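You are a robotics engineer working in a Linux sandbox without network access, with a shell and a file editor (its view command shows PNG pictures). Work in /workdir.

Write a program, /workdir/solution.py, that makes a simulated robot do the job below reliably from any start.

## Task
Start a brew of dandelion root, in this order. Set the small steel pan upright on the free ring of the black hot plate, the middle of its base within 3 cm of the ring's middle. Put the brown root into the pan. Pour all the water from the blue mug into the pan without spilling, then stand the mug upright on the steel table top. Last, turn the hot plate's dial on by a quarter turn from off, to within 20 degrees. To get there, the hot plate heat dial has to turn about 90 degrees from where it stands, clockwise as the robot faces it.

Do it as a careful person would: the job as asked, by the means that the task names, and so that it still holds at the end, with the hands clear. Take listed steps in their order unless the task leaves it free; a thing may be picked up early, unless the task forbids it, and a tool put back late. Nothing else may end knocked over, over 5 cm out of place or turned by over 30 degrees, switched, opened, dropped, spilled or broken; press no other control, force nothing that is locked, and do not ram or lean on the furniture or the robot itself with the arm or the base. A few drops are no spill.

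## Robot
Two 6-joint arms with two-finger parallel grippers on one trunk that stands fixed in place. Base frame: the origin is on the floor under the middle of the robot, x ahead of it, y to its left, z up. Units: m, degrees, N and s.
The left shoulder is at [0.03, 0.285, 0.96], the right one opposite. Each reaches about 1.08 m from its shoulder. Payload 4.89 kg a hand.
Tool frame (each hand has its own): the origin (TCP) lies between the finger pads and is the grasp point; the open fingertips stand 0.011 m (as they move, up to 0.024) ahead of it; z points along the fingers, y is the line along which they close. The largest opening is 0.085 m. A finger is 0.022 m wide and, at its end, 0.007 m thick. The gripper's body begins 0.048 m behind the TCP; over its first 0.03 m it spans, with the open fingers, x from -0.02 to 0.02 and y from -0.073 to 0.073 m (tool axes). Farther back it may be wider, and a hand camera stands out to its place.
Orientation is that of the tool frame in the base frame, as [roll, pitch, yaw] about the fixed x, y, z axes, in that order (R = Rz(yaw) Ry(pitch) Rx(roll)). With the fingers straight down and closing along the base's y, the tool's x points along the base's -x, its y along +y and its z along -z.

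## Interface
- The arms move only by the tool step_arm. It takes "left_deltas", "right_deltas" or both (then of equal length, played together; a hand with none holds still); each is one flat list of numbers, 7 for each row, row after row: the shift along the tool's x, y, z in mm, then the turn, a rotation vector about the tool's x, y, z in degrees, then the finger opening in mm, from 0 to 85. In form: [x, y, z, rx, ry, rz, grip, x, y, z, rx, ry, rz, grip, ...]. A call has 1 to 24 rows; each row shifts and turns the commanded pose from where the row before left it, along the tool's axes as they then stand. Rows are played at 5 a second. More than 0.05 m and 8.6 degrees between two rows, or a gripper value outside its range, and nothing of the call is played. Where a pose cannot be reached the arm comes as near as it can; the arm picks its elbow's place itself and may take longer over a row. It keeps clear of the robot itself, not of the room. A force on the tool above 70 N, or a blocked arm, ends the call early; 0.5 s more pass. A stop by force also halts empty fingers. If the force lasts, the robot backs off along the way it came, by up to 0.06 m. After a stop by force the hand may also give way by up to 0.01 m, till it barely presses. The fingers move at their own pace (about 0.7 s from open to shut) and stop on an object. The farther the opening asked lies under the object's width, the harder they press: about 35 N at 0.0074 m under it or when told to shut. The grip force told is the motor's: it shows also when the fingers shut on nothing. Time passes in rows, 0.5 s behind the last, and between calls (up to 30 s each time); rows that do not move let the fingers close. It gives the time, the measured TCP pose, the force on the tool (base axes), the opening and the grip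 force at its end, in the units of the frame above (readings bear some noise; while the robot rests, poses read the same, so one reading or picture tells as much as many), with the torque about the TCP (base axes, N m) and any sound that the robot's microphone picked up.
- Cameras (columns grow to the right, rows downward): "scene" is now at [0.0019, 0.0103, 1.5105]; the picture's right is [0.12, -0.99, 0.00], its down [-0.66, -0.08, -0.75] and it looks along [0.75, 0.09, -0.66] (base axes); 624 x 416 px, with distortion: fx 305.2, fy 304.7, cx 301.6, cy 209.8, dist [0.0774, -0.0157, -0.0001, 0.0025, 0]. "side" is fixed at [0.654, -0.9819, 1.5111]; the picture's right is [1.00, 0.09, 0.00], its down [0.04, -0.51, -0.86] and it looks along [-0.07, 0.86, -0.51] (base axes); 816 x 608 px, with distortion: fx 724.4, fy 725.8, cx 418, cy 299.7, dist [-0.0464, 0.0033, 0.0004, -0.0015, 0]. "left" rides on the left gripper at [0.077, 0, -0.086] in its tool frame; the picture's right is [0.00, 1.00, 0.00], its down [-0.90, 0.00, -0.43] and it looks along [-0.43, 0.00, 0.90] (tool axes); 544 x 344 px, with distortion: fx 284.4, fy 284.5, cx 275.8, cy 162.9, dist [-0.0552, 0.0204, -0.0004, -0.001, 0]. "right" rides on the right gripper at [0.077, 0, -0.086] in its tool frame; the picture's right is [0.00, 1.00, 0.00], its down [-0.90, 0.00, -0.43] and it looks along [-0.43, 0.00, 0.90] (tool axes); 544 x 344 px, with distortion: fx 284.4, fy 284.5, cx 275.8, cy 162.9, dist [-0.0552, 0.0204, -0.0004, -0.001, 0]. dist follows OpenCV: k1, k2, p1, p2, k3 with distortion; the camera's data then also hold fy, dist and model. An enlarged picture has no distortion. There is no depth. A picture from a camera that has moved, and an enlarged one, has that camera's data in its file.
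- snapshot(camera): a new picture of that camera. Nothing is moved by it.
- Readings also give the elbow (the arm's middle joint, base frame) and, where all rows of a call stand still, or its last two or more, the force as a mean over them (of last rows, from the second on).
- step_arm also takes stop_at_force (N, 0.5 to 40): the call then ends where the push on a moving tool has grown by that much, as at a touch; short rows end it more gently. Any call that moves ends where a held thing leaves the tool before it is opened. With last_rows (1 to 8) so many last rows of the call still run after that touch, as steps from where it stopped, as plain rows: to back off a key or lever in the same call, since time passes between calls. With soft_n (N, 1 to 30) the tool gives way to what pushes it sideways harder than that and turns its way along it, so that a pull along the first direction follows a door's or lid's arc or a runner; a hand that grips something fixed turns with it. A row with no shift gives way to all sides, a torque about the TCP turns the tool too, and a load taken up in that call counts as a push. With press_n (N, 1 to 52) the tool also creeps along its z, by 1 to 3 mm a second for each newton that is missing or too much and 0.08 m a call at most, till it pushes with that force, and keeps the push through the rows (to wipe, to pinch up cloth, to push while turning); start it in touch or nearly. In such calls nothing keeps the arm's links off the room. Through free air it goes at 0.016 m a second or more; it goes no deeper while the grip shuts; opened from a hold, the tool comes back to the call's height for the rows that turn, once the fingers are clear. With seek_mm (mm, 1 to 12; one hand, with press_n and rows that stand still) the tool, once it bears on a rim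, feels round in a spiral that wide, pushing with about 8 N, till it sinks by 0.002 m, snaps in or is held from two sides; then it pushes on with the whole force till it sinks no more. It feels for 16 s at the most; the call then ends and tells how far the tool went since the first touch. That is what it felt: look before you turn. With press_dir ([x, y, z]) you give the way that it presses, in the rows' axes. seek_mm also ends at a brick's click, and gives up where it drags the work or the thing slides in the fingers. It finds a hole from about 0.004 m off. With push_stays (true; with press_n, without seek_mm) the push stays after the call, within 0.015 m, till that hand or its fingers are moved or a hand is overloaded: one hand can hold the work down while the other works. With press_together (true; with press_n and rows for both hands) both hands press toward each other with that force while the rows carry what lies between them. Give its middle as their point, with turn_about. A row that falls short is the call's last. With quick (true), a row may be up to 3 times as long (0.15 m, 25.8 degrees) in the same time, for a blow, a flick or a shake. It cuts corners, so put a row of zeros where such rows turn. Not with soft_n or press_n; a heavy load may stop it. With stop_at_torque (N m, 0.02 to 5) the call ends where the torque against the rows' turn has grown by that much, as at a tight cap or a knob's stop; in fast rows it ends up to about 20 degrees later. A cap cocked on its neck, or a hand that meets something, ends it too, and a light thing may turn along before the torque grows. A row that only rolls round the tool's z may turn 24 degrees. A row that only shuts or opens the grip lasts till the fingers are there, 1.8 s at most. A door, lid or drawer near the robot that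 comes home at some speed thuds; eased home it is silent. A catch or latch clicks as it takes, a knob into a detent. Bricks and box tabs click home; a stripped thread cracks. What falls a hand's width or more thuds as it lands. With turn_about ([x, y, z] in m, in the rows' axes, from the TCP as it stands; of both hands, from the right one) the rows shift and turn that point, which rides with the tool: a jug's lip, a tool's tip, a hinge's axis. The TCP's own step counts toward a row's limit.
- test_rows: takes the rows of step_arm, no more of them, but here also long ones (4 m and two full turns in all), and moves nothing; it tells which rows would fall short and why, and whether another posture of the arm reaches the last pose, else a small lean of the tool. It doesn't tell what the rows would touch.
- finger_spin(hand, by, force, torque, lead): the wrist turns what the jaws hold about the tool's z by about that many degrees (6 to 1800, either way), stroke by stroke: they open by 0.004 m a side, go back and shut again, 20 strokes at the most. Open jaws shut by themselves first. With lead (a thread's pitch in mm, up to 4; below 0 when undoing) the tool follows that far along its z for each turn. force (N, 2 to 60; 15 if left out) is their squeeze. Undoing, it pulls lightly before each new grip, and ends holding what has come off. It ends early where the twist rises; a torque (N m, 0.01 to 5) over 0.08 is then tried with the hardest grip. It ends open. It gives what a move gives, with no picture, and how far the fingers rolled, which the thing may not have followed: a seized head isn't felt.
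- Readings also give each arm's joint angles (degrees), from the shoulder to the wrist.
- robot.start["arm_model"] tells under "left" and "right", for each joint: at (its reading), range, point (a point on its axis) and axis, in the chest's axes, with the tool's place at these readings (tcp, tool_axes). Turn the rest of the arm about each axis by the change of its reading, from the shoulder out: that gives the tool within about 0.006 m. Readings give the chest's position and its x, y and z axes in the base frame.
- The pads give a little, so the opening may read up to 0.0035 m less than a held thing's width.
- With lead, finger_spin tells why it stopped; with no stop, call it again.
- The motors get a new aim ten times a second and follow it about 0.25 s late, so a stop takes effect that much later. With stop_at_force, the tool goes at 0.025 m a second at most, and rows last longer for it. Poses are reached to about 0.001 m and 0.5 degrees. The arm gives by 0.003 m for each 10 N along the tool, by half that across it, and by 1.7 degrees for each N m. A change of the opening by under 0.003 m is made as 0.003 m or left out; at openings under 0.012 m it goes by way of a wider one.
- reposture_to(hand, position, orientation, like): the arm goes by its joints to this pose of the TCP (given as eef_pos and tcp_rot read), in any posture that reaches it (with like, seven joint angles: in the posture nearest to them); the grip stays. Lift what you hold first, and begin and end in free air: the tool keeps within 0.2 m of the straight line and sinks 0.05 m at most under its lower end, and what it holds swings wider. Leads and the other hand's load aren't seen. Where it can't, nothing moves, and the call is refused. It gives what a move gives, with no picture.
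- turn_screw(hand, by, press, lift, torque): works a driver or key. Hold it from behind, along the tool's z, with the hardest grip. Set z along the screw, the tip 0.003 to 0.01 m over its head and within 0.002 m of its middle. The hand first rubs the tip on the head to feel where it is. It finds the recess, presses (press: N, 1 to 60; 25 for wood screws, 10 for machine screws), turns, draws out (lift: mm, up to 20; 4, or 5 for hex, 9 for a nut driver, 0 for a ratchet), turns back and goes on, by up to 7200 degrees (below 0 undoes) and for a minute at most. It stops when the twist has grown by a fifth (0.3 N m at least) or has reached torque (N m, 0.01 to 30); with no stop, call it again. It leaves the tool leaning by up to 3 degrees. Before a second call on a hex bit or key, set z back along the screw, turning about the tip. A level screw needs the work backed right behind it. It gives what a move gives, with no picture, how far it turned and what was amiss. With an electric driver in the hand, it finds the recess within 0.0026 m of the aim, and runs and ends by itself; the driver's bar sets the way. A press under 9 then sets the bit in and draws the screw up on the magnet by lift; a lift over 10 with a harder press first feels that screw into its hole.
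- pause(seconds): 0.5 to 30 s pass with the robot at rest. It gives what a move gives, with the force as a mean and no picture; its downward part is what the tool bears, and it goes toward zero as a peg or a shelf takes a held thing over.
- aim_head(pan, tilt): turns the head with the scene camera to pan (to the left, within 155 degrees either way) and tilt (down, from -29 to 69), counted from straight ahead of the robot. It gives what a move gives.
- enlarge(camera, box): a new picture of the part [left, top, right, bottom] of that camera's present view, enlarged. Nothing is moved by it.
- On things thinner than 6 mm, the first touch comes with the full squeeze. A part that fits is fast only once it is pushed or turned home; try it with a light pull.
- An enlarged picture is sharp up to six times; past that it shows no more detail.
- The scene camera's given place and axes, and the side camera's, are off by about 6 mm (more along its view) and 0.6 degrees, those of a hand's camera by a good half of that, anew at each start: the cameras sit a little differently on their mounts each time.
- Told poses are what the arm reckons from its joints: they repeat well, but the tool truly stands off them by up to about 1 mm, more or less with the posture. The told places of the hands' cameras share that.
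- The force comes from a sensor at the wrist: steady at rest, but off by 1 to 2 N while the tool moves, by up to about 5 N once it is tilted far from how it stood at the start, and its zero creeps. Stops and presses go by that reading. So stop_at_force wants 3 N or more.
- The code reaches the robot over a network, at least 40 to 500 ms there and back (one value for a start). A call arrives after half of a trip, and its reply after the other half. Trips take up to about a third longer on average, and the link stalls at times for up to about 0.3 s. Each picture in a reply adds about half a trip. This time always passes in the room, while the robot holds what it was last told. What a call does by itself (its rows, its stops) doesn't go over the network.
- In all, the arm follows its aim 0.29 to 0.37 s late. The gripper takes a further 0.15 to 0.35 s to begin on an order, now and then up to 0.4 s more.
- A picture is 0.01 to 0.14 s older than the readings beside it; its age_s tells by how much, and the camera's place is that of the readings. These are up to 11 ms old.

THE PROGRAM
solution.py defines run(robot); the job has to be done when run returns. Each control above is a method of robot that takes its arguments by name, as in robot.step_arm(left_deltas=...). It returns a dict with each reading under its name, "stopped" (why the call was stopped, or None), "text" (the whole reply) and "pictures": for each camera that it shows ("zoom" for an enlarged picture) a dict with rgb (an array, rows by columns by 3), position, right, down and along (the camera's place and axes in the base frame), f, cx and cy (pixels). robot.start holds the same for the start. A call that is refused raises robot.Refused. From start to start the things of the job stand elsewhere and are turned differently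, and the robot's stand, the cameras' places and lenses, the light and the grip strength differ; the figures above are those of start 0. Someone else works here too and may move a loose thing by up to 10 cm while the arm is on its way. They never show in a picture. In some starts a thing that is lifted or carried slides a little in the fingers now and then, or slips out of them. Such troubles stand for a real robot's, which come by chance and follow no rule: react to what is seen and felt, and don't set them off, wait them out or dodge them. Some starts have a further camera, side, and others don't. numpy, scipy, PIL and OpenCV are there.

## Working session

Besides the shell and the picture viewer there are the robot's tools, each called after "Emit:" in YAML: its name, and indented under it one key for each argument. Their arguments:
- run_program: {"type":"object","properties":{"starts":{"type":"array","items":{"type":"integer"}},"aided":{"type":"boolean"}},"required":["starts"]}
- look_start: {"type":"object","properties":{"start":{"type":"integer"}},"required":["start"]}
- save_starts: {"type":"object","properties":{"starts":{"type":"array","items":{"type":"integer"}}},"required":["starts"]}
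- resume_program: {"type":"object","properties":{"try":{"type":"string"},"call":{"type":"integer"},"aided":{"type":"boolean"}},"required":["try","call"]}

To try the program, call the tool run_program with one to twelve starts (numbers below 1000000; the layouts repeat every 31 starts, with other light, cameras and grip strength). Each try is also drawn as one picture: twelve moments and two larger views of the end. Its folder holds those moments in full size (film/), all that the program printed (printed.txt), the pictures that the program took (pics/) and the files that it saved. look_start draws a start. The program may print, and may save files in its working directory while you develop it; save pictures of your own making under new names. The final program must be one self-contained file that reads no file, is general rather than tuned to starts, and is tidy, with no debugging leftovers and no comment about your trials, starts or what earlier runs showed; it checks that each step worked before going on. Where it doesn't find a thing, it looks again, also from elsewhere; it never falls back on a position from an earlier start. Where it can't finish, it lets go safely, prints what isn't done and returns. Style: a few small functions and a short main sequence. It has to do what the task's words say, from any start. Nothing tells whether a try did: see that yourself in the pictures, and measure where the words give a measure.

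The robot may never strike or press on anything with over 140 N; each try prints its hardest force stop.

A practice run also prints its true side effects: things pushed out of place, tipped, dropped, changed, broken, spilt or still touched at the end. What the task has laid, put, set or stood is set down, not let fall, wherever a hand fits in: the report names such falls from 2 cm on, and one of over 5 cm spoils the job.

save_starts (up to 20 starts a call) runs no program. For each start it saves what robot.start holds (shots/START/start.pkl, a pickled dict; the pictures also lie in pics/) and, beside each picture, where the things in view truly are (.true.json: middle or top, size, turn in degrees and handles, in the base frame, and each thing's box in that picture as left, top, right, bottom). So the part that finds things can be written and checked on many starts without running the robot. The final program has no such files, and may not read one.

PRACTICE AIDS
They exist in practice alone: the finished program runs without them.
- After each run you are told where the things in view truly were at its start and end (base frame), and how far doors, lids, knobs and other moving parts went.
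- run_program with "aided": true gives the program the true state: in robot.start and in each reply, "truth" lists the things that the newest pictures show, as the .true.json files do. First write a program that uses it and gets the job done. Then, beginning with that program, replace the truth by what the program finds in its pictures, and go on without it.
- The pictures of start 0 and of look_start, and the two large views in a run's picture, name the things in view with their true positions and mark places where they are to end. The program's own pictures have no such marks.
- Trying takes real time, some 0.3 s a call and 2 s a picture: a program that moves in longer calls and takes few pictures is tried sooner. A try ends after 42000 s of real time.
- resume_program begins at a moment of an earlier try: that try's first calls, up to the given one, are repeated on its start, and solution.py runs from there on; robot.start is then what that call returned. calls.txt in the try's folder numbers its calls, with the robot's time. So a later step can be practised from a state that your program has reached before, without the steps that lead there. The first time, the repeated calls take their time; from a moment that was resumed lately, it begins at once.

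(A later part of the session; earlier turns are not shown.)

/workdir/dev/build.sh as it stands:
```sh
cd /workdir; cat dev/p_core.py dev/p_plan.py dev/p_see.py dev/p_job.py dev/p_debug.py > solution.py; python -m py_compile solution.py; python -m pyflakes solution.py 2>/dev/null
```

```bash
cd /workdir && cat dev/p_job.py dev/p_debug.py; cat dev/dbg.sh
```

```text
# ---------------------------------------------------------------- the robot at the table


class Trouble(Exception):
    """A step can't go on as planned."""


def require(condition, otherwise):
    if not condition:
        raise Trouble(otherwise)


class Hand:
    def __init__(self, robot, side):
        self.robot, self.side, self.grip, self.trail = robot, side, 85.0, []
        self.read(robot.start)

    def read(self, reply):
        self.pose = shift(*reply[self.side + "_eef_pos"])
        self.pose[:3, :3] = Rotation.from_euler("xyz", reply[self.side + "_tcp_rot"], degrees=True).as_matrix()
        self.width, self.pressure = reply[self.side + "_grip_width"], reply[self.side + "_finger_force"]
        return reply["stopped"]

    def play(self, poses, **options):
        """Play these poses as rows; returns why that ended early, if it did."""
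        for start in range(0, len(poses), 24):
            chunk, rows = poses[start:start + 24], []
            for a, b in zip([self.pose] + chunk, chunk):
                step = inv(a) @ b
                rows += [*step[:3, 3] * 1000, *Rotation.from_matrix(step[:3, :3]).as_rotvec(degrees=True), self.grip]
            stopped = self.read(self.robot.step_arm(**{self.side + "_deltas": list(map(float, rows))}, **options))
            self.trail += chunk[:1 + int(np.argmin([np.dot(gap(self.pose, pose), (1, 0.002)) for pose in chunk]))]
            if stopped or np.greater(gap(self.pose, chunk[-1]), (0.01, 4)).any():
                return stopped or "it fell short"
        return None

    def move(self, *path, grip=None, step=0.04, twist=7.0):
        self.grip = self.grip if grip is None else grip
        stopped = self.play(between([self.pose, *path], step, twist))
        require(not stopped, f"the arm was stopped: {stopped}")

    def feel(self, goal, force):
        """Go slowly toward the goal; True if that ends at a touch."""
        return bool(self.play(between([self.pose, goal], step=0.005), stop_at_force=force))

    def squeeze(self, grip, **options):
        self.grip = grip
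        self.play([self.pose], **options)

    def view(self, box=None):
        if box:
            return View(self.robot.enlarge(camera=self.side, box=box)["pictures"]["zoom"])
        return View(self.robot.snapshot(camera=self.side)["pictures"][self.side], self.width)


class Bench:
    """The working hand, what it holds, and where things were last seen."""

    def __init__(self, robot):
        self.robot, self.hands = robot, {side: Hand(robot, side) for side in ("left", "right")}
        self.hand = self.idle = self.plate = self.held = self.hold = None
        self.places, self.doubted = {}, {}

    def blocks(self, but=None):
        blocks = [block(np.eye(4), *spans) for spans in TRUNK] + [block(self.plate, *spans) for spans in FURNITURE]
        for vessel in (PAN, MUG):
            if vessel.name in self.places and vessel is not but:
                blocks += vessel_blocks(vessel, self.places[vessel.name])
        return blocks + arm_blocks(self.idle.side, self.idle.pose)

    def go(self, goal, load=NO_LOAD, **manner):
        score, path = route(self.hand.side, self.hand.pose, goal, self.blocks(but=self.held), load)
        require(score > 0, "there is no free way for the arm")
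        self.hand.move(*path[1:], **manner)

    def views(self, spot, distance, facing=(0, 0, -1), count=2, box=None):
        """Views of a spot by the hand camera, each from another side."""
        poses = viewpoints(self.hand.side, self.hand.pose, spot, distance, self.blocks(), facing)
        while poses and count:
            score, path = route(self.hand.side, self.hand.pose, poses[0], self.blocks())
            poses = [pose for pose in poses if gap(pose, path[-1])[1] > (35 if score > 0.5 else 1)]
            if score > 0.5:
                count -= 1
                self.hand.move(*path[1:], grip=85)
                yield self.hand.view(box)

    def sweep(self):
        """Views of the surroundings: by the head, and by the hands where their arms are in its way."""
        for hand in self.hands.values():
            hand.move(parked(hand.side))
        for aside in (0, -35, 35):
            self.robot.aim_head(pan=self.robot.start["head pan, tilt"][0] + aside, tilt=38)
            yield View(self.robot.enlarge(camera="scene", box=[132, 90, 492, 330])["pictures"]["zoom"])
            for hand in self.hands.values():
                hand.move(parked(hand.side, aside))
                yield hand.view()

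    def find_plate(self):
        for view in self.sweep():
            self.plate = find_plate(view)
            if self.plate is not None:
                self.hand, self.idle = list(self.hands.values())[::1 if self.plate[1, 3] > 0 else -1]
                self.idle.move(parked(self.idle.side))
                for near in self.views(carry(self.plate, (-0.03, 0, PLATE_Z)), 0.42):
                    plate = find_plate(near)
                    if plate is not None:
                        self.plate = plate
                        return
                self.go(parked(self.hand.side))
        raise Trouble("I can't find the hot plate")

    def guesses(self, thing):
        """Where a thing may be: where it was last seen, then what shows in wide views of the table."""
        if thing.name in self.places:
            yield self.places[thing.name]
        for x, y in ((-0.12, 0.25), (-0.15, 0.0), (-0.15, 0.5)):
            for view in self.views(carry(self.plate, (x, y, TABLE_Z)), 0.52):
                for other in (PAN, MUG, ROOT):
                    pose = find(view, other, self.plate) if other is thing or other.name not in self.places else None
                    if pose is not None:
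                        self.places[other.name] = pose
                        if other is thing:
                            yield pose

    def locate(self, thing):
        for guess in self.guesses(thing):
            for view in self.views(carry(guess, thing.middle), 0.3):
                pose = find(view, thing, self.plate, guess)
                if pose is not None:
                    self.places[thing.name] = pose
                    return pose
        raise Trouble(f"I can't find the {thing.name}")

    def doubt(self, thing):
        """Have a thing looked for anew, unless that has been done already and it was found at the same place."""
        earlier, self.doubted[thing.name] = self.doubted.get(thing.name, np.eye(4)), self.places[thing.name]
        require(gap(earlier, self.places[thing.name])[0] < 0.01, f"the {thing.name} seems to have been moved")

    def confirm(self, thing):
        """See that a thing is still where it was, and tell its place, made more exact across the fingers."""
        place, across = self.places[thing.name], self.hand.pose[:3, 1] * (1, 1, 0)
        seen = refit(self.hand.view(), thing, place, x=0.012, y=0.012)
        if seen is not None:
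            return shift(*across * (across @ (seen - place)[:3, 3])) @ place
        self.doubt(thing)
        return place

    def glance(self, vessel):
        """See by the head, unless the arm hides it, that a vessel hasn't been moved while the hand looked elsewhere."""
        place = self.places[vessel.name]
        x, y, z = place[:3, 3] - HEAD
        self.robot.aim_head(pan=bearing((x, y)), tilt=bearing((np.hypot(x, y), -z)))
        seen = find(View(self.robot.enlarge(camera="scene", box=[222, 140, 402, 260])["pictures"]["zoom"]), vessel, self.plate)
        NOTE('glance', None if seen is None else gap(seen, place))
        if seen is not None and gap(seen, place)[0] > 0.03:
            self.doubt(vessel)

    def pinch(self, vessel, plan):
        hand = self.hand
        self.go(lifted(self.places[vessel.name] @ plan.grasp, HOVER), grip=vessel.opening)
        place = self.confirm(vessel)
        grasp = place @ plan.grasp
        hand.move(lifted(grasp, HOVER - 0.01))
        require(not hand.feel(grasp, 3.5), f"the hand met something on its way down to the {vessel.name}")
        hand.squeeze(0)
        require(hand.width > 0.002, f"the fingers missed the {vessel.name}")
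        self.held, self.hold, hand.trail = vessel, plan.hold, [grasp]
        hand.move(lifted(grasp, 0.01), lifted(place @ plan.hold, 0.03), step=0.008, twist=2)

    def check_mug(self):
        """See how the mug lies in the fingers by now; returns its tilt."""
        tool = self.hand.pose
        seen = find_held_mug(self.hand.view(), tool @ inv(self.hold), tool)
        require(seen is not None, "I can't see the mug in the fingers")
        NOTE('mug tilt', np.degrees(np.arccos(seen[2, 2])), 'slid %.3f %.0f' % gap(self.hold, inv(seen) @ tool), self.hand.width)
        self.hold = inv(seen) @ tool
        return np.degrees(np.arccos(seen[2, 2]))

    def carry(self, goal):
        self.go(goal, vessel_balls(self.held, self.hold), step=0.02, twist=4)

    def stand(self, place):
        """Carry the held vessel over this place, lower it till it bears there, and let go."""
        hand, vessel = self.hand, self.held
        self.carry(lifted(place @ self.hold, CARRY))
        if vessel is MUG:
            self.check_mug()
            hand.move(lifted(place @ self.hold, 0.03), step=0.015, twist=3)
        require(hand.feel(lifted(place @ self.hold, -0.015), 4.5), f"the {vessel.name} didn't come to stand")
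        NOTE('stood at', (hand.pose - place @ self.hold)[:3, 3].round(4), hand.width)
        hand.squeeze(vessel.opening)
        self.held, self.places[vessel.name] = None, place
        hand.move(lifted(hand.pose, HOVER), step=0.015)

    def move_vessel(self, vessel, places):
        plan = plan_carry(self.hand.side, vessel, self.places[vessel.name], places, self.blocks(but=vessel))
        require(plan, f"the {vessel.name} is out of reach")
        self.pinch(vessel, plan)
        self.stand(plan.path[-1] @ inv(plan.hold))
        return self.locate(vessel)

    def let_go(self):
        """Put back what the hand still holds, the way it came, and lift the hand clear."""
        hand = self.hand
        if self.held and hand.width > 0.002:
            back = hand.trail[::-1]
            hand.play(between([hand.pose] + [pose for pose in back if gap(pose, back[-1])[0] > 0.028], 0.02, 4))
            hand.feel(lifted(back[-1], -0.01), 4.5)
        self.held = None
        hand.squeeze(max(hand.grip, 32))
        hand.play(between([hand.pose, lifted(hand.pose, HOVER)], 0.015))


# ---------------------------------------------------------------- the job


def set_pan(bench):
    def off_ring(pan):
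        return gap(pan, bench.plate @ shift(z=PLATE_Z))[0]

    require(next(bench.guesses(MUG), None) is not None, "I can't find the mug, which the arm has to keep clear of")
    if off_ring(bench.locate(PAN)) > 0.017:
        require(off_ring(bench.move_vessel(PAN, ring_places(bench.plate))) < 0.017, "the pan stands off the ring")


def root_is_in_pan(bench, looks):
    for view in bench.views(carry(bench.places["pan"], PAN.middle), 0.3, count=looks):
        pan = refit(view, PAN, bench.places["pan"], x=0.012, y=0.012)
        root = None if pan is None else find_root_in_pan(view, pan)
        if root is not None:
            bench.places["pan"] = pan
            return True
    return False


def take_root(bench, grasp):
    hand = bench.hand
    bench.go(bench.places["root"] @ grasp @ shift(z=-HOVER), grip=26)
    grasp = bench.confirm(ROOT) @ grasp
    hand.move(grasp @ shift(z=-0.045))
    require(not hand.feel(lifted(grasp, 0.008), 3.5), "the hand met something on its way down to the root")
    hand.feel(lifted(grasp, -0.008), 3)
    NOTE('root touch', (hand.pose - grasp)[2, 3], 'tilt', np.degrees(np.arcsin(grasp[2, 1])))
    hand.move(lifted(hand.pose, 0.001))
    hand.squeeze(6.5)  # a few millimetres under its width: enough to hold it, and too little to break it
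    NOTE('root grip', hand.width, hand.pressure)
    require(hand.pressure > 4, "the fingers missed the root")
    bench.held, hand.trail = ROOT, [hand.pose]
    hand.move(lifted(grasp, 0.03), step=0.01)


def add_root(bench):
    set_pan(bench)
    if root_is_in_pan(bench, 1):
        return
    hand = bench.hand
    plan = plan_root(hand.side, bench.locate(ROOT), bench.places["pan"], bench.blocks(but=PAN))
    require(plan, "the root is out of reach")
    take_root(bench, plan.grasp)
    above, laid = plan.path
    bench.go(above, root_balls(plan.hold), step=0.03)
    bench.confirm(PAN)
    hand.move(lifted(laid, 0.03), step=0.015)
    hand.feel(lifted(laid, -0.02), 3)
    NOTE('laid', (hand.pose - laid)[:3, 3].round(4), hand.width, hand.pressure)
    hand.squeeze(22)
    bench.held = None
    hand.move(above, step=0.015)
    require(root_is_in_pan(bench, 3), "I can't see the root in the pan")


def take_mug(bench):
    """Bring the mug upright over the pan; where it stands too awkwardly for pouring, stand it elsewhere first."""
    def planned(mug):
        return plan_pour(bench.hand.side, mug, bench.places["pan"], bench.blocks(but=MUG))

    plan = planned(bench.locate(MUG))
    if not plan or plan.score < 0.3:
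        plan = planned(bench.move_vessel(MUG, table_places(bench.plate)))
    require(plan, "the mug is out of reach")
    NOTE('pour plan', plan.score)
    bench.pinch(MUG, plan)
    bench.glance(PAN)
    bench.carry(plan.path[0])


def pour_water(bench):
    hand = bench.hand
    set_pan(bench)
    take_mug(bench)
    bench.check_mug()
    hold = bench.hold
    found = best_pours(pours(hand.side, hold, bench.places["pan"], bench.blocks(but=MUG)), hold, hand.pose, 200)
    require(found and found[0][0] > 0.1, "the mug has slid too far in the fingers")
    path = found[0][1]
    NOTE('pour', found[0][0], gap(hand.pose, path[0]))
    bench.carry(path[0])
    way_back = list(hand.trail)
    hand.move(*path[1:-STROKE], step=0.015, twist=3)
    hand.move(*path[-STROKE:])
    bench.robot.pause(seconds=2.5)
    tilt = bench.check_mug()
    if tilt < 100:
        hand.move(path[-1] @ inv(hold) @ bench.hold, step=0.008, twist=3)
        bench.robot.pause(seconds=2.5)
        tilt = bench.check_mug()
    hand.move(*[pose @ inv(hold) @ bench.hold for pose in path[-2::-1]], step=0.02)
    hand.trail = way_back
    require(tilt >= 100, "the mug didn't tip far enough")


def stand_mug(bench):
    if bench.held:
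        hand = bench.hand
        bench.stand(plan_stand(hand.side, hand.pose, bench.hold, table_places(bench.plate), bench.blocks(but=MUG)))
    if bench.locate(MUG)[2, 3] > TABLE_Z + 0.01:
        bench.move_vessel(MUG, table_places(bench.plate))


def read_dial(bench):
    """The dial's frame, and how far it has been turned on."""
    expected = bench.plate @ DIAL
    for view in bench.views(carry(expected, (-0.015, 0, 0)), 0.22, expected[:3, 0], 3, [166, 93, 386, 233]):
        dial = find_dial(view, bench.plate)
        if dial is not None:
            moved = inv(expected) @ dial
            NOTE('dial', moved[:3, 3].round(4), np.degrees(np.arctan2(moved[2, 1], moved[1, 1])))
            return expected @ shift(*moved[:3, 3] * 0.6), np.degrees(np.arctan2(moved[2, 1], moved[1, 1]))
    raise Trouble("I can't see the dial")


def twist_dial(bench, dial, by):
    """Grip the dial and turn it in three strokes, letting the hand settle on its middle before each."""
    hand, angles = bench.hand, np.linspace(-by / 2, by / 2, 19)
    bench.go(dial_pose(dial, angles[0], 0.03, 0.06), grip=48)
    try:
        require(not hand.feel(dial_pose(dial, angles[0], 0.026), 3.5), "the hand met something on its way to the dial")
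        require(hand.feel(dial_pose(dial, angles[0], 0.0), 3), "the fingers didn't reach the dial's foot")
        dial = dial @ shift(0.012 + carry(inv(dial), (hand.pose @ shift(z=0.014))[:3, 3])[0])
        hand.move(dial_pose(dial, angles[0]))
        for start in (0, 6, 12):
            hand.squeeze(0, soft_n=3)
            require(hand.width > 0.028, "the fingers missed the dial")
            NOTE('centred', (inv(dial_pose(dial, angles[start])) @ hand.pose)[:3, 3].round(4), gap(dial_pose(dial, angles[start]), hand.pose)[1], hand.width)
            dial = shift(*(hand.pose - dial_pose(dial, angles[start]))[:3, 3]) @ dial
            hand.move(*[dial_pose(dial, angle) for angle in angles[start + 1:start + 7]])
    finally:
        hand.squeeze(48)
        hand.play(between([hand.pose, hand.pose @ shift(z=-HOVER)], 0.015))


def turn_dial(bench):
    dial, angle = read_dial(bench)
    if abs(angle - 90) > 13:
        twist_dial(bench, dial, 90 if abs(angle) < 13 else 90 - angle)
        require(abs(read_dial(bench)[1] - 90) <= 13, "the dial doesn't stand at a quarter turn")


STEPS = [("set the pan on the ring", set_pan), ("put the root into the pan", add_root), ("pour the water", pour_water),
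         ("stand the mug on the table", stand_mug), ("turn the dial", turn_dial)]


def attempt(step, bench, tries=5):
    for left in reversed(range(tries)):
        try:
            return step(bench)
        except (Trouble, bench.robot.Refused) as trouble:
            print(f"{trouble}." + (" I'll try again." if left else ""))
            bench.let_go()
    raise Trouble("that went wrong too often")


def run(robot):
    bench, todo = Bench(robot), list(STEPS)
    try:
        bench.find_plate()
        while todo:
            attempt(todo[0][1], bench)
            todo.pop(0)
        bench.go(parked(bench.hand.side))
    except (Trouble, robot.Refused) as trouble:
        print(f"Stopping, as {trouble}.")
    print("Not done: " + "; ".join(name for name, _ in todo) + "." if todo else "The brew is started.")


import pickle, sys
def heading(p): return bearing(p[:3,0])
def NOTE(*a):
    f=sys._getframe(1); w=[]
    while f and f.f_code.co_name not in ('attempt','run'): w.append(f.f_code.co_name); f=f.f_back
    print('  .',*[round(float(x),4 if abs(x)<0.05 else 2) if isinstance(x,(float,np.floating)) else x for x in a],'@','<'.join([n for n in w if n not in('best_above','find','refit','find_vessel','find_root')][:3]))
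_locate=Bench.locate
def _loc(self,thing):
    P=_locate(self,thing); t=next((t for t in self.robot.truth if t['name']=={'pan':'milk pan','mug':'enamel mug','root':'dandelion root'}[thing.name]),None)
    l=inv(self.plate)@P; e=''
    if t:
        dx,dy={'pan':(-0.075,0.003),'mug':(-0.016,0),'root':(0,0)}[thing.name]; d=inv(shift(*t['centre'][:2])@turn(z=t['yaw'])@shift(dx,dy))@P
        e='err %.0f %.0f %.0f'%(d[0,3]*1000,d[1,3]*1000,heading(d))
    print('  = %s %.3f %.3f %.3f %.0f'%(thing.name,*l[:3,3],heading(l)),e); return P
Bench.locate=_loc
class _Spy:
    def __init__(self, robot):
        self.robot, self.start, self.Refused, self.n, self.log, self.last, self.clock = robot, robot.start, robot.Refused, 0, [], {}, 0
        self.widths = {}; self.note(robot.start, 'start')
    def note(self, reply, where):
        self.truth = reply.get('truth', [])
        for t in reply.get('truth', []):
            if t['name'] in ('milk pan', 'enamel mug', 'dandelion root'):
                key = (*np.round(t['centre'], 3).tolist(), round(t.get('yaw', 0)), round(t.get('tilt', 0)))
                old = self.last.get(t['name'])
                if old and (np.abs(np.subtract(key, old)) > (.002, .002, .002, 2, 2)).any():
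                    print('      truth', t['name'], key, 'at', where)
                self.last[t['name']] = key
    def __getattr__(self, name):
        def call(**kw):
            reply = getattr(self.robot, name)(**kw); self.n += 1
            f = sys._getframe(1); where = []
            while f and f.f_code.co_name not in ('attempt', 'run'):
                where.append(f.f_code.co_name); f = f.f_back
            where = '<'.join(where)
            self.note(reply, where)
            if reply.get('stopped') and 'as much as was asked' not in reply['stopped']:
                print('   STOP', self.n, where, reply['stopped'])
            heard = [l for l in reply['text'].split('\n') if l.startswith('heard')]
            if heard: print('   ', self.n, where, heard)
            for cam, p in (reply.get('pictures') or {}).items():
                if 'truth' in reply: p['truth'] = reply['truth']
                if name in ('snapshot', 'enlarge'):
                    self.log.append(dict(p, rgb=cv2.imencode('.png', p['rgb'])[1].tobytes(), where=where, call=self.n, cam=cam, width=self.widths.get(kw['camera'])))
            self.widths.update({c: reply[c + '_grip_width'] for c in ('left', 'right') if c + '_grip_width' in reply})
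            self.clock = reply.get('clock', self.clock)
            return reply
        return call
_run = run
def run(robot):
    spy, out = _Spy(robot), sys.stdout
    sys.stdout = open('debug.txt', 'w')
    try:
        _run(spy)
    finally:
        print('calls', spy.n, 'clock', spy.clock)
        sys.stdout.close(); sys.stdout = out
        print(''.join(l for l in open('debug.txt') if 'again' in l or 'Stopping' in l or 'Not done' in l or 'STOP' in l)[:900], end='')
        pickle.dump(spy.log, open('log.pkl', 'wb'))
grep -v "truth" /workdir/runs/$1/debug.txt | grep -v "@ guesses" | grep -v centred | sed 's/^ *//; s/^\. //; s/ *fit / /; s/<[a-z_<]*$//' | tr '\n' ';' | cut -c1-${2:-2500}; echo
```

```bash
cd /workdir && sh dev/build.sh && wc -l solution.py
```

```text
(no output)
```

Emit:
run_program:
  starts: [66,67,68,69,70,71,72,73,74,75,76,77]
  aided: true

```text
start 66: the program ran to its end; ended at 227 s after 100 calls; force stops 0; side effects: none; picture: runs/062_start66/film.png
truly, at the start (base frame, m): milk pan middle [0.784, 0.103, 0.949], turned 180.0 degrees; hot plate top [0.815, -0.15, 0.965], turned -90.0 degrees; dandelion root middle [0.553, 0.088, 0.908], turned 76.0 degrees; enamel mug middle [0.595, 0.277, 0.94], turned -177.0 degrees; cooking table top top [0.824, 0.2, 0.9], turned -90.0 degrees; hot plate heat dial middle [0.619, -0.23, 0.937], turned to 210.0 degrees (shut 210.0, open 0.0); mini oven temperature dial middle [0.683, 0.318, 1.092], turned to -0.0 degrees (shut 0.0, open 270.0)
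truly, at the end (base frame, m): milk pan middle [0.774, -0.216, 1.014], turned -117.0 degrees; hot plate top [0.815, -0.15, 0.965], turned -90.0 degrees; dandelion root middle [0.798, -0.158, 1.004], turned 96.0 degrees; pan top [0.811, -0.151, 0.97], turned -117.0 degrees; enamel mug middle [0.625, 0.13, 0.94], turned 173.0 degrees; cooking table top top [0.824, 0.2, 0.9], turned -90.0 degrees; hot plate heat dial middle [0.618, -0.23, 0.937], turned to 120.2 degrees (shut 210.0, open 0.0)
truly, parts that move: hot plate heat dial turns from 210 (shut) to 0 (open) degrees: 210 at the start, 120.2 to 210 on the way, 120.2 at the end; mini oven temperature dial turns from 0 (shut) to 270 (open) degrees: -0 at the start, -0 to -0 on the way, -0 at the end; mini oven timer dial turns from 0 (shut) to 270 (open) degrees: -0 at the start, -0 to -0 on the way, -0 at the end; mini oven door turns from 0 (shut) to 88 (open) degrees: -0 at the start, -0 to -0 on the way, -0 at the end; kettle lid turns from 0 (shut) to 82 (open) degrees: -0 at the start, -0 to -0 on the way, -0 at the end; kettle switch turns from 0 (shut) to 14 (open) degrees: 0 at the start, 0 to 0 on the way, 0 at the end

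start 67: the program ran to its end; ended at 234 s after 105 calls; force stops 0; side effects: none; picture: runs/062_start67/film.png
truly, at the start (base frame, m): milk pan middle [0.89, 0.038, 0.949], turned 180.0 degrees; hot plate top [0.865, -0.25, 0.965], turned -90.0 degrees; dandelion root middle [0.637, -0.164, 0.908], turned -105.0 degrees; enamel mug middle [0.65, 0.115, 0.94], turned 90.0 degrees; cooking table top top [0.874, 0.1, 0.9], turned -90.0 degrees; hot plate heat dial middle [0.669, -0.33, 0.937], turned to 210.0 degrees (shut 210.0, open 0.0); mini oven temperature dial middle [0.733, 0.219, 1.092], turned to -0.0 degrees (shut 0.0, open 270.0)
truly, at the end (base frame, m): milk pan middle [0.834, -0.321, 1.014], turned -115.0 degrees; hot plate top [0.865, -0.25, 0.965], turned -90.0 degrees; dandelion root middle [0.866, -0.257, 1.005], turned -52.0 degrees; pan top [0.869, -0.255, 0.97], turned -115.0 degrees; enamel mug middle [0.684, 0.034, 0.94], turned 165.0 degrees; cooking table top top [0.874, 0.1, 0.9], turned -90.0 degrees; hot plate heat dial middle [0.669, -0.33, 0.937], turned to 120.3 degrees (shut 210.0, open 0.0)
truly, parts that move: hot plate heat dial turns from 210 (shut) to 0 (open) degrees: 210 at the start, 120.2 to 210 on the way, 120.3 at the end; mini oven temperature dial turns from 0 (shut) to 270 (open) degrees: -0 at the start, -0 to -0 on the way, -0 at the end; mini oven timer dial turns from 0 (shut) to 270 (open) degrees: -0 at the start, -0 to -0 on the way, -0 at the end; mini oven door turns from 0 (shut) to 88 (open) degrees: -0 at the start, -0 to -0 on the way, -0 at the end; kettle lid turns from 0 (shut) to 82 (open) degrees: -0 at the start, -0 to -0 on the way, -0 at the end; kettle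 switch turns from 0 (shut) to 14 (open) degrees: 0 at the start, 0 to 0 on the way, 0 at the end
the pan seems to have been moved. I'll try again.

start 68: the program ran to its end; ended at 212 s after 111 calls; force stops 0; side effects: none; picture: runs/062_start68/film.png
truly, at the start (base frame, m): milk pan middle [0.678, 0.127, 0.949], turned 180.0 degrees; hot plate top [0.815, -0.2, 0.965], turned -90.0 degrees; dandelion root middle [0.56, -0.077, 0.908], turned -82.0 degrees; enamel mug middle [0.626, 0.327, 0.94], turned 105.0 degrees; cooking table top top [0.824, 0.15, 0.9], turned -90.0 degrees; hot plate heat dial middle [0.619, -0.28, 0.937], turned to 210.0 degrees (shut 210.0, open 0.0); mini oven temperature dial middle [0.683, 0.268, 1.092], turned to -0.0 degrees (shut 0.0, open 270.0); mini oven timer dial middle [0.683, 0.268, 0.994], turned to -0.0 degrees (shut 0.0, open 270.0)
truly, at the end (base frame, m): milk pan middle [0.811, -0.124, 1.014], turned 91.0 degrees; hot plate top [0.815, -0.2, 0.965], turned -90.0 degrees; dandelion root middle [0.811, -0.195, 1.004], turned -87.0 degrees; pan top [0.81, -0.199, 0.97], turned 91.0 degrees; enamel mug middle [0.631, 0.091, 0.94], turned 148.0 degrees; cooking table top top [0.824, 0.15, 0.9], turned -90.0 degrees; hot plate heat dial middle [0.618, -0.279, 0.937], turned to 118.7 degrees (shut 210.0, open 0.0)
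truly, parts that move: hot plate heat dial turns from 210 (shut) to 0 (open) degrees: 210 at the start, 118.7 to 210 on the way, 118.7 at the end; mini oven temperature dial turns from 0 (shut) to 270 (open) degrees: -0 at the start, -0 to -0 on the way, -0 at the end; mini oven timer dial turns from 0 (shut) to 270 (open) degrees: -0 at the start, -0 to -0 on the way, -0 at the end; mini oven door turns from 0 (shut) to 88 (open) degrees: -0 at the start, -0 to -0 on the way, -0 at the end; kettle switch turns from 0 (shut) to 14 (open) degrees: 0 at the start, 0 to 0 on the way, 0 at the end
the pan seems to have been moved. I'll try again.

start 69: the program ran to its end; ended at 254 s after 115 calls; force stops 0; side effects: none; picture: runs/062_start69/film.png
truly, at the start (base frame, m): milk pan middle [0.834, -0.02, 0.949], turned 180.0 degrees; hot plate top [0.815, -0.25, 0.965], turned -90.0 degrees; dandelion root middle [0.609, -0.027, 0.908], turned -162.0 degrees; enamel mug middle [0.619, 0.261, 0.94], turned 65.0 degrees; cooking table top top [0.824, 0.1, 0.9], turned -90.0 degrees; hot plate heat dial middle [0.619, -0.33, 0.937], turned to 210.0 degrees (shut 210.0, open 0.0); mini oven temperature dial middle [0.683, 0.219, 1.092], turned to -0.0 degrees (shut 0.0, open 270.0); mini oven timer dial middle [0.683, 0.219, 0.994], turned to -0.0 degrees (shut 0.0, open 270.0)
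truly, at the end (base frame, m): milk pan middle [0.77, -0.312, 1.014], turned -123.0 degrees; hot plate top [0.816, -0.25, 0.965], turned -90.0 degrees; dandelion root middle [0.816, -0.246, 1.004], turned -149.0 degrees; pan top [0.813, -0.251, 0.97], turned -123.0 degrees; enamel mug middle [0.651, 0.021, 0.94], turned -32.0 degrees; cooking table top top [0.824, 0.1, 0.9], turned -90.0 degrees; hot plate heat dial middle [0.62, -0.33, 0.937], turned to 120.6 degrees (shut 210.0, open 0.0)
truly, parts that move: hot plate heat dial turns from 210 (shut) to 0 (open) degrees: 210 at the start, 120.6 to 210 on the way, 120.6 at the end; mini oven temperature dial turns from 0 (shut) to 270 (open) degrees: -0 at the start, -0 to -0 on the way, -0 at the end; mini oven timer dial turns from 0 (shut) to 270 (open) degrees: -0 at the start, -0 to -0 on the way, -0 at the end; mini oven door turns from 0 (shut) to 88 (open) degrees: -0 at the start, -0 to -0 on the way, -0 at the end; kettle switch turns from 0 (shut) to 14 (open) degrees: 0 at the start, 0 to 0 on the way, 0 at the end
the mug has slid too far in the fingers. I'll try again.

start 70: the program ran to its end; ended at 199 s after 99 calls; force stops 0; side effects: none; picture: runs/062_start70/film.png
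truly, at the start (base frame, m): milk pan middle [0.831, 0.14, 0.949], turned 180.0 degrees; hot plate top [0.815, -0.15, 0.965], turned -90.0 degrees; dandelion root middle [0.566, -0.052, 0.908], turned -95.0 degrees; enamel mug middle [0.58, 0.37, 0.94], turned -170.0 degrees; cooking table top top [0.824, 0.2, 0.9], turned -90.0 degrees; hot plate heat dial middle [0.619, -0.23, 0.937], turned to 210.0 degrees (shut 210.0, open 0.0); mini oven temperature dial middle [0.683, 0.318, 1.092], turned to -0.0 degrees (shut 0.0, open 270.0)
truly, at the end (base frame, m): milk pan middle [0.807, -0.078, 1.014], turned 94.0 degrees; hot plate top [0.815, -0.15, 0.965], turned -90.0 degrees; dandelion root middle [0.816, -0.147, 1.004], turned -83.0 degrees; pan top [0.809, -0.153, 0.97], turned 94.0 degrees; enamel mug middle [0.633, 0.133, 0.94], turned -178.0 degrees; cooking table top top [0.824, 0.2, 0.9], turned -90.0 degrees; hot plate heat dial middle [0.618, -0.229, 0.937], turned to 119.9 degrees (shut 210.0, open 0.0)
truly, parts that move: hot plate heat dial turns from 210 (shut) to 0 (open) degrees: 210 at the start, 119.9 to 210 on the way, 119.9 at the end; mini oven temperature dial turns from 0 (shut) to 270 (open) degrees: -0 at the start, -0 to -0 on the way, -0 at the end; mini oven timer dial turns from 0 (shut) to 270 (open) degrees: -0 at the start, -0 to -0 on the way, -0 at the end; mini oven door turns from 0 (shut) to 88 (open) degrees: -0 at the start, -0 to -0 on the way, -0 at the end; kettle switch turns from 0 (shut) to 14 (open) degrees: 0 at the start, 0 to 0 on the way, 0 at the end

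start 71: the program ran to its end; ended at 188 s after 96 calls; force stops 0; side effects: none; picture: runs/062_start71/film.png
truly, at the start (base frame, m): milk pan middle [0.9, 0.061, 0.949], turned 180.0 degrees; hot plate top [0.865, -0.2, 0.965], turned -90.0 degrees; dandelion root middle [0.594, -0.137, 0.908], turned -90.0 degrees; enamel mug middle [0.65, 0.165, 0.94], turned 90.0 degrees; cooking table top top [0.874, 0.15, 0.9], turned -90.0 degrees; hot plate heat dial middle [0.669, -0.28, 0.937], turned to 210.0 degrees (shut 210.0, open 0.0); mini oven temperature dial middle [0.733, 0.268, 1.092], turned to -0.0 degrees (shut 0.0, open 270.0)
truly, at the end (base frame, m): milk pan middle [0.826, -0.266, 1.014], turned -120.0 degrees; hot plate top [0.865, -0.2, 0.965], turned -90.0 degrees; dandelion root middle [0.864, -0.198, 1.004], turned -89.0 degrees; pan top [0.866, -0.202, 0.97], turned -120.0 degrees; enamel mug middle [0.713, 0.088, 0.94], turned 9.0 degrees; cooking table top top [0.874, 0.15, 0.9], turned -90.0 degrees; hot plate heat dial middle [0.669, -0.28, 0.937], turned to 120.0 degrees (shut 210.0, open 0.0)
truly, parts that move: hot plate heat dial turns from 210 (shut) to 0 (open) degrees: 210 at the start, 120 to 210 on the way, 120 at the end; mini oven temperature dial turns from 0 (shut) to 270 (open) degrees: -0 at the start, -0 to -0 on the way, -0 at the end; mini oven timer dial turns from 0 (shut) to 270 (open) degrees: -0 at the start, -0 to -0 on the way, -0 at the end; mini oven door turns from 0 (shut) to 88 (open) degrees: -0 at the start, -0 to -0 on the way, -0 at the end; kettle switch turns from 0 (shut) to 14 (open) degrees: 0 at the start, 0 to 0 on the way, 0 at the end

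start 72: the program ran to its end; ended at 198 s after 96 calls; force stops 0; side effects: none; picture: runs/062_start72/film.png
truly, at the start (base frame, m): milk pan middle [0.887, 0.096, 0.949], turned 180.0 degrees; hot plate top [0.865, -0.25, 0.965], turned -90.0 degrees; dandelion root middle [0.654, -0.039, 0.908], turned -135.0 degrees; enamel mug middle [0.657, 0.141, 0.94], turned -71.0 degrees; cooking table top top [0.874, 0.1, 0.9], turned -90.0 degrees; hot plate heat dial middle [0.669, -0.33, 0.937], turned to 210.0 degrees (shut 210.0, open 0.0)
truly, at the end (base frame, m): milk pan middle [0.865, -0.183, 1.014], turned 91.0 degrees; hot plate top [0.865, -0.25, 0.965], turned -90.0 degrees; dandelion root middle [0.866, -0.252, 1.004], turned -146.0 degrees; pan top [0.863, -0.258, 0.97], turned 91.0 degrees; enamel mug middle [0.714, 0.033, 0.94], turned 4.0 degrees; cooking table top top [0.874, 0.1, 0.9], turned -90.0 degrees; hot plate heat dial middle [0.669, -0.33, 0.937], turned to 120.6 degrees (shut 210.0, open 0.0)
truly, parts that move: hot plate heat dial turns from 210 (shut) to 0 (open) degrees: 210 at the start, 120.5 to 210 on the way, 120.6 at the end; mini oven temperature dial turns from 0 (shut) to 270 (open) degrees: -0 at the start, -0 to -0 on the way, -0 at the end; mini oven timer dial turns from 0 (shut) to 270 (open) degrees: -0 at the start, -0 to -0 on the way, -0 at the end; mini oven door turns from 0 (shut) to 88 (open) degrees: -0 at the start, -0 to -0 on the way, -0 at the end; kettle lid turns from 0 (shut) to 82 (open) degrees: -0 at the start, -0 to -0 on the way, -0 at the end; kettle switch turns from 0 (shut) to 14 (open) degrees: 0 at the start, 0 to 0 on the way, 0 at the end

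start 73: the program ran to its end; ended at 214 s after 98 calls; force stops 0; side effects: none; picture: runs/062_start73/film.png
truly, at the start (base frame, m): milk pan middle [0.808, 0.102, 0.949], turned 180.0 degrees; hot plate top [0.815, -0.2, 0.965], turned -90.0 degrees; dandelion root middle [0.571, -0.038, 0.908], turned 91.0 degrees; enamel mug middle [0.577, 0.181, 0.94], turned 179.0 degrees; cooking table top top [0.824, 0.15, 0.9], turned -90.0 degrees; hot plate heat dial middle [0.619, -0.28, 0.937], turned to 210.0 degrees (shut 210.0, open 0.0); mini oven temperature dial middle [0.683, 0.268, 1.092], turned to -0.0 degrees (shut 0.0, open 270.0); mini oven timer dial middle [0.683, 0.268, 0.994], turned to -0.0 degrees (shut 0.0, open 270.0); hot plate middle [0.795, -0.2, 0.932], turned -90.0 degrees; mini oven door middle [0.697, 0.489, 1.043], turned to -0.0 degrees (shut 0.0, open 88.0)
truly, at the end (base frame, m): milk pan middle [0.776, -0.262, 1.014], turned -121.0 degrees; hot plate top [0.815, -0.2, 0.965], turned -90.0 degrees; dandelion root middle [0.807, -0.205, 1.004], turned 91.0 degrees; pan top [0.818, -0.199, 0.97], turned -121.0 degrees; enamel mug middle [0.636, 0.096, 0.94], turned 149.0 degrees; cooking table top top [0.824, 0.15, 0.9], turned -90.0 degrees; hot plate heat dial middle [0.619, -0.28, 0.937], turned to 120.2 degrees (shut 210.0, open 0.0)
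truly, parts that move: hot plate heat dial turns from 210 (shut) to 0 (open) degrees: 210 at the start, 120.2 to 210 on the way, 120.2 at the end; mini oven temperature dial turns from 0 (shut) to 270 (open) degrees: -0 at the start, -0 to -0 on the way, -0 at the end; mini oven timer dial turns from 0 (shut) to 270 (open) degrees: -0 at the start, -0 to -0 on the way, -0 at the end; mini oven door turns from 0 (shut) to 88 (open) degrees: -0 at the start, -0 to -0 on the way, -0 at the end; kettle lid turns from 0 (shut) to 82 (open) degrees: -0 at the start, -0 to -0 on the way, -0 at the end; kettle switch turns from 0 (shut) to 14 (open) degrees: 0 at the start, 0 to 0 on the way, 0 at the end

start 74: the program ran to its end; ended at 218 s after 97 calls; force stops 0; side effects: none; picture: runs/062_start74/film.png
truly, at the start (base frame, m): milk pan middle [0.806, 0.16, 0.949], turned 180.0 degrees; hot plate top [0.815, -0.15, 0.965], turned -90.0 degrees; dandelion root middle [0.586, -0.144, 0.908], turned 85.0 degrees; enamel mug middle [0.583, 0.103, 0.94], turned 0.0 degrees; cooking table top top [0.824, 0.2, 0.9], turned -90.0 degrees; hot plate heat dial middle [0.619, -0.23, 0.937], turned to 210.0 degrees (shut 210.0, open 0.0); mini oven temperature dial middle [0.683, 0.318, 1.092], turned to -0.0 degrees (shut 0.0, open 270.0); mini oven timer dial middle [0.683, 0.318, 0.994], turned to -0.0 degrees (shut 0.0, open 270.0); mini oven door middle [0.697, 0.539, 1.043], turned to -0.0 degrees (shut 0.0, open 88.0)
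truly, at the end (base frame, m): milk pan middle [0.813, -0.078, 1.014], turned 94.0 degrees; hot plate top [0.815, -0.15, 0.965], turned -90.0 degrees; dandelion root middle [0.806, -0.167, 1.005], turned 126.0 degrees; pan top [0.815, -0.153, 0.97], turned 94.0 degrees; enamel mug middle [0.661, 0.132, 0.94], turned 12.0 degrees; cooking table top top [0.824, 0.2, 0.9], turned -90.0 degrees; hot plate heat dial middle [0.618, -0.229, 0.937], turned to 120.4 degrees (shut 210.0, open 0.0)
truly, parts that move: hot plate heat dial turns from 210 (shut) to 0 (open) degrees: 210 at the start, 120.4 to 210 on the way, 120.4 at the end; mini oven temperature dial turns from 0 (shut) to 270 (open) degrees: -0 at the start, -0 to -0 on the way, -0 at the end; mini oven timer dial turns from 0 (shut) to 270 (open) degrees: -0 at the start, -0 to -0 on the way, -0 at the end; mini oven door turns from 0 (shut) to 88 (open) degrees: -0 at the start, -0 to -0 on the way, -0 at the end; kettle lid turns from 0 (shut) to 82 (open) degrees: -0 at the start, -0 to -0 on the way, -0 at the end; kettle switch turns from 0 (shut) to 14 (open) degrees: 0 at the start, 0 to 0 on the way, 0 at the end

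start 75: the program ran to its end; ended at 261 s after 118 calls; force stops 0; side effects: spilled 38 ml or g; something was spilt; picture: runs/062_start75/film.png
truly, at the start (base frame, m): milk pan middle [0.702, 0.083, 0.949], turned 180.0 degrees; hot plate top [0.815, -0.25, 0.965], turned -90.0 degrees; dandelion root middle [0.57, -0.2, 0.908], turned 80.0 degrees; enamel mug middle [0.596, 0.261, 0.94], turned 119.0 degrees; cooking table top top [0.824, 0.1, 0.9], turned -90.0 degrees; hot plate heat dial middle [0.619, -0.33, 0.937], turned to 210.0 degrees (shut 210.0, open 0.0); mini oven temperature dial middle [0.683, 0.219, 1.092], turned to -0.0 degrees (shut 0.0, open 270.0); mini oven timer dial middle [0.683, 0.219, 0.994], turned to -0.0 degrees (shut 0.0, open 270.0); mini oven door middle [0.697, 0.439, 1.043], turned to -0.0 degrees (shut 0.0, open 88.0)
truly, at the end (base frame, m): milk pan middle [0.784, -0.311, 1.014], turned -114.0 degrees; hot plate top [0.815, -0.25, 0.965], turned -90.0 degrees; dandelion root middle [0.812, -0.251, 1.004], turned 100.0 degrees; pan top [0.818, -0.244, 0.97], turned -114.0 degrees; enamel mug middle [0.644, 0.047, 0.94], turned 148.0 degrees; cooking table top top [0.824, 0.1, 0.9], turned -90.0 degrees; hot plate heat dial middle [0.618, -0.329, 0.937], turned to 120.1 degrees (shut 210.0, open 0.0)
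truly, parts that move: hot plate heat dial turns from 210 (shut) to 0 (open) degrees: 210 at the start, 120.1 to 210 on the way, 120.1 at the end; mini oven temperature dial turns from 0 (shut) to 270 (open) degrees: -0 at the start, -0 to -0 on the way, -0 at the end; mini oven timer dial turns from 0 (shut) to 270 (open) degrees: -0 at the start, -0 to -0 on the way, -0 at the end; mini oven door turns from 0 (shut) to 88 (open) degrees: -0 at the start, -0 to -0 on the way, -0 at the end; kettle lid turns from 0 (shut) to 82 (open) degrees: -0 at the start, -0 to -0 on the way, -0 at the end; kettle switch turns from 0 (shut) to 14 (open) degrees: 0 at the start, 0 to 0 on the way, 0 at the end
the pan stands off the ring. I'll try again.
the pan seems to have been moved. I'll try again.

start 76: the program ran to its end; ended at 216 s after 99 calls; force stops 0; side effects: none; picture: runs/062_start76/film.png
truly, at the start (base frame, m): milk pan middle [0.716, -0.569, 0.949], turned 135.0 degrees; hot plate top [0.471, -0.753, 0.965], turned -135.0 degrees; dandelion root middle [0.439, -0.434, 0.908], turned 10.0 degrees; enamel mug middle [0.679, -0.197, 0.94], turned -124.0 degrees; cooking table top top [0.724, -0.512, 0.9], turned -135.0 degrees; hot plate heat dial middle [0.275, -0.67, 0.937], turned to 210.0 degrees (shut 210.0, open 0.0)
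truly, at the end (base frame, m): milk pan middle [0.401, -0.777, 1.014], turned -163.0 degrees; hot plate top [0.471, -0.753, 0.965], turned -135.0 degrees; dandelion root middle [0.467, -0.752, 1.006], turned 18.0 degrees; pan top [0.474, -0.759, 0.97], turned -163.0 degrees; enamel mug middle [0.547, -0.451, 0.94], turned -141.0 degrees; cooking table top top [0.724, -0.512, 0.9], turned -135.0 degrees; hot plate heat dial middle [0.275, -0.67, 0.937], turned to 120.3 degrees (shut 210.0, open 0.0); hot plate middle [0.456, -0.738, 0.932], turned -135.0 degrees
truly, parts that move: hot plate heat dial turns from 210 (shut) to 0 (open) degrees: 210 at the start, 120.3 to 210 on the way, 120.3 at the end; mini oven temperature dial turns from 0 (shut) to 270 (open) degrees: -0 at the start, -0 to -0 on the way, -0 at the end; mini oven timer dial turns from 0 (shut) to 270 (open) degrees: -0 at the start, -0 to -0 on the way, -0 at the end; mini oven door turns from 0 (shut) to 88 (open) degrees: -0 at the start, -0 to -0 on the way, -0 at the end

start 77: the program ran to its end; ended at 223 s after 98 calls; force stops 0; side effects: none; picture: runs/062_start77/film.png
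truly, at the start (base frame, m): milk pan middle [0.819, 0.11, 0.949], turned 180.0 degrees; hot plate top [0.815, -0.15, 0.965], turned -90.0 degrees; dandelion root middle [0.576, 0.185, 0.908], turned 131.0 degrees; enamel mug middle [0.598, 0.328, 0.94], turned 42.0 degrees; cooking table top top [0.824, 0.2, 0.9], turned -90.0 degrees; hot plate heat dial middle [0.619, -0.23, 0.937], turned to 210.0 degrees (shut 210.0, open 0.0); mini oven temperature dial middle [0.683, 0.318, 1.092], turned to -0.0 degrees (shut 0.0, open 270.0); mini oven timer dial middle [0.683, 0.318, 0.994], turned to -0.0 degrees (shut 0.0, open 270.0)
truly, at the end (base frame, m): milk pan middle [0.815, -0.077, 1.014], turned 88.0 degrees; hot plate top [0.815, -0.15, 0.965], turned -90.0 degrees; dandelion root middle [0.807, -0.166, 1.012], turned 116.0 degrees; pan top [0.809, -0.152, 0.97], turned 88.0 degrees; enamel mug middle [0.668, 0.125, 0.94], turned 2.0 degrees; cooking table top top [0.824, 0.2, 0.9], turned -90.0 degrees; hot plate heat dial middle [0.618, -0.229, 0.937], turned to 119.8 degrees (shut 210.0, open 0.0)
truly, parts that move: hot plate heat dial turns from 210 (shut) to 0 (open) degrees: 210 at the start, 119.8 to 210 on the way, 119.8 at the end; mini oven temperature dial turns from 0 (shut) to 270 (open) degrees: -0 at the start, -0 to -0 on the way, -0 at the end; mini oven timer dial turns from 0 (shut) to 270 (open) degrees: -0 at the start, -0 to -0 on the way, -0 at the end; mini oven door turns from 0 (shut) to 88 (open) degrees: -0 at the start, -0 to -0 on the way, -0 at the end; kettle switch turns from 0 (shut) to 14 (open) degrees: 0 at the start, 0 to 0 on the way, 0 at the end
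```

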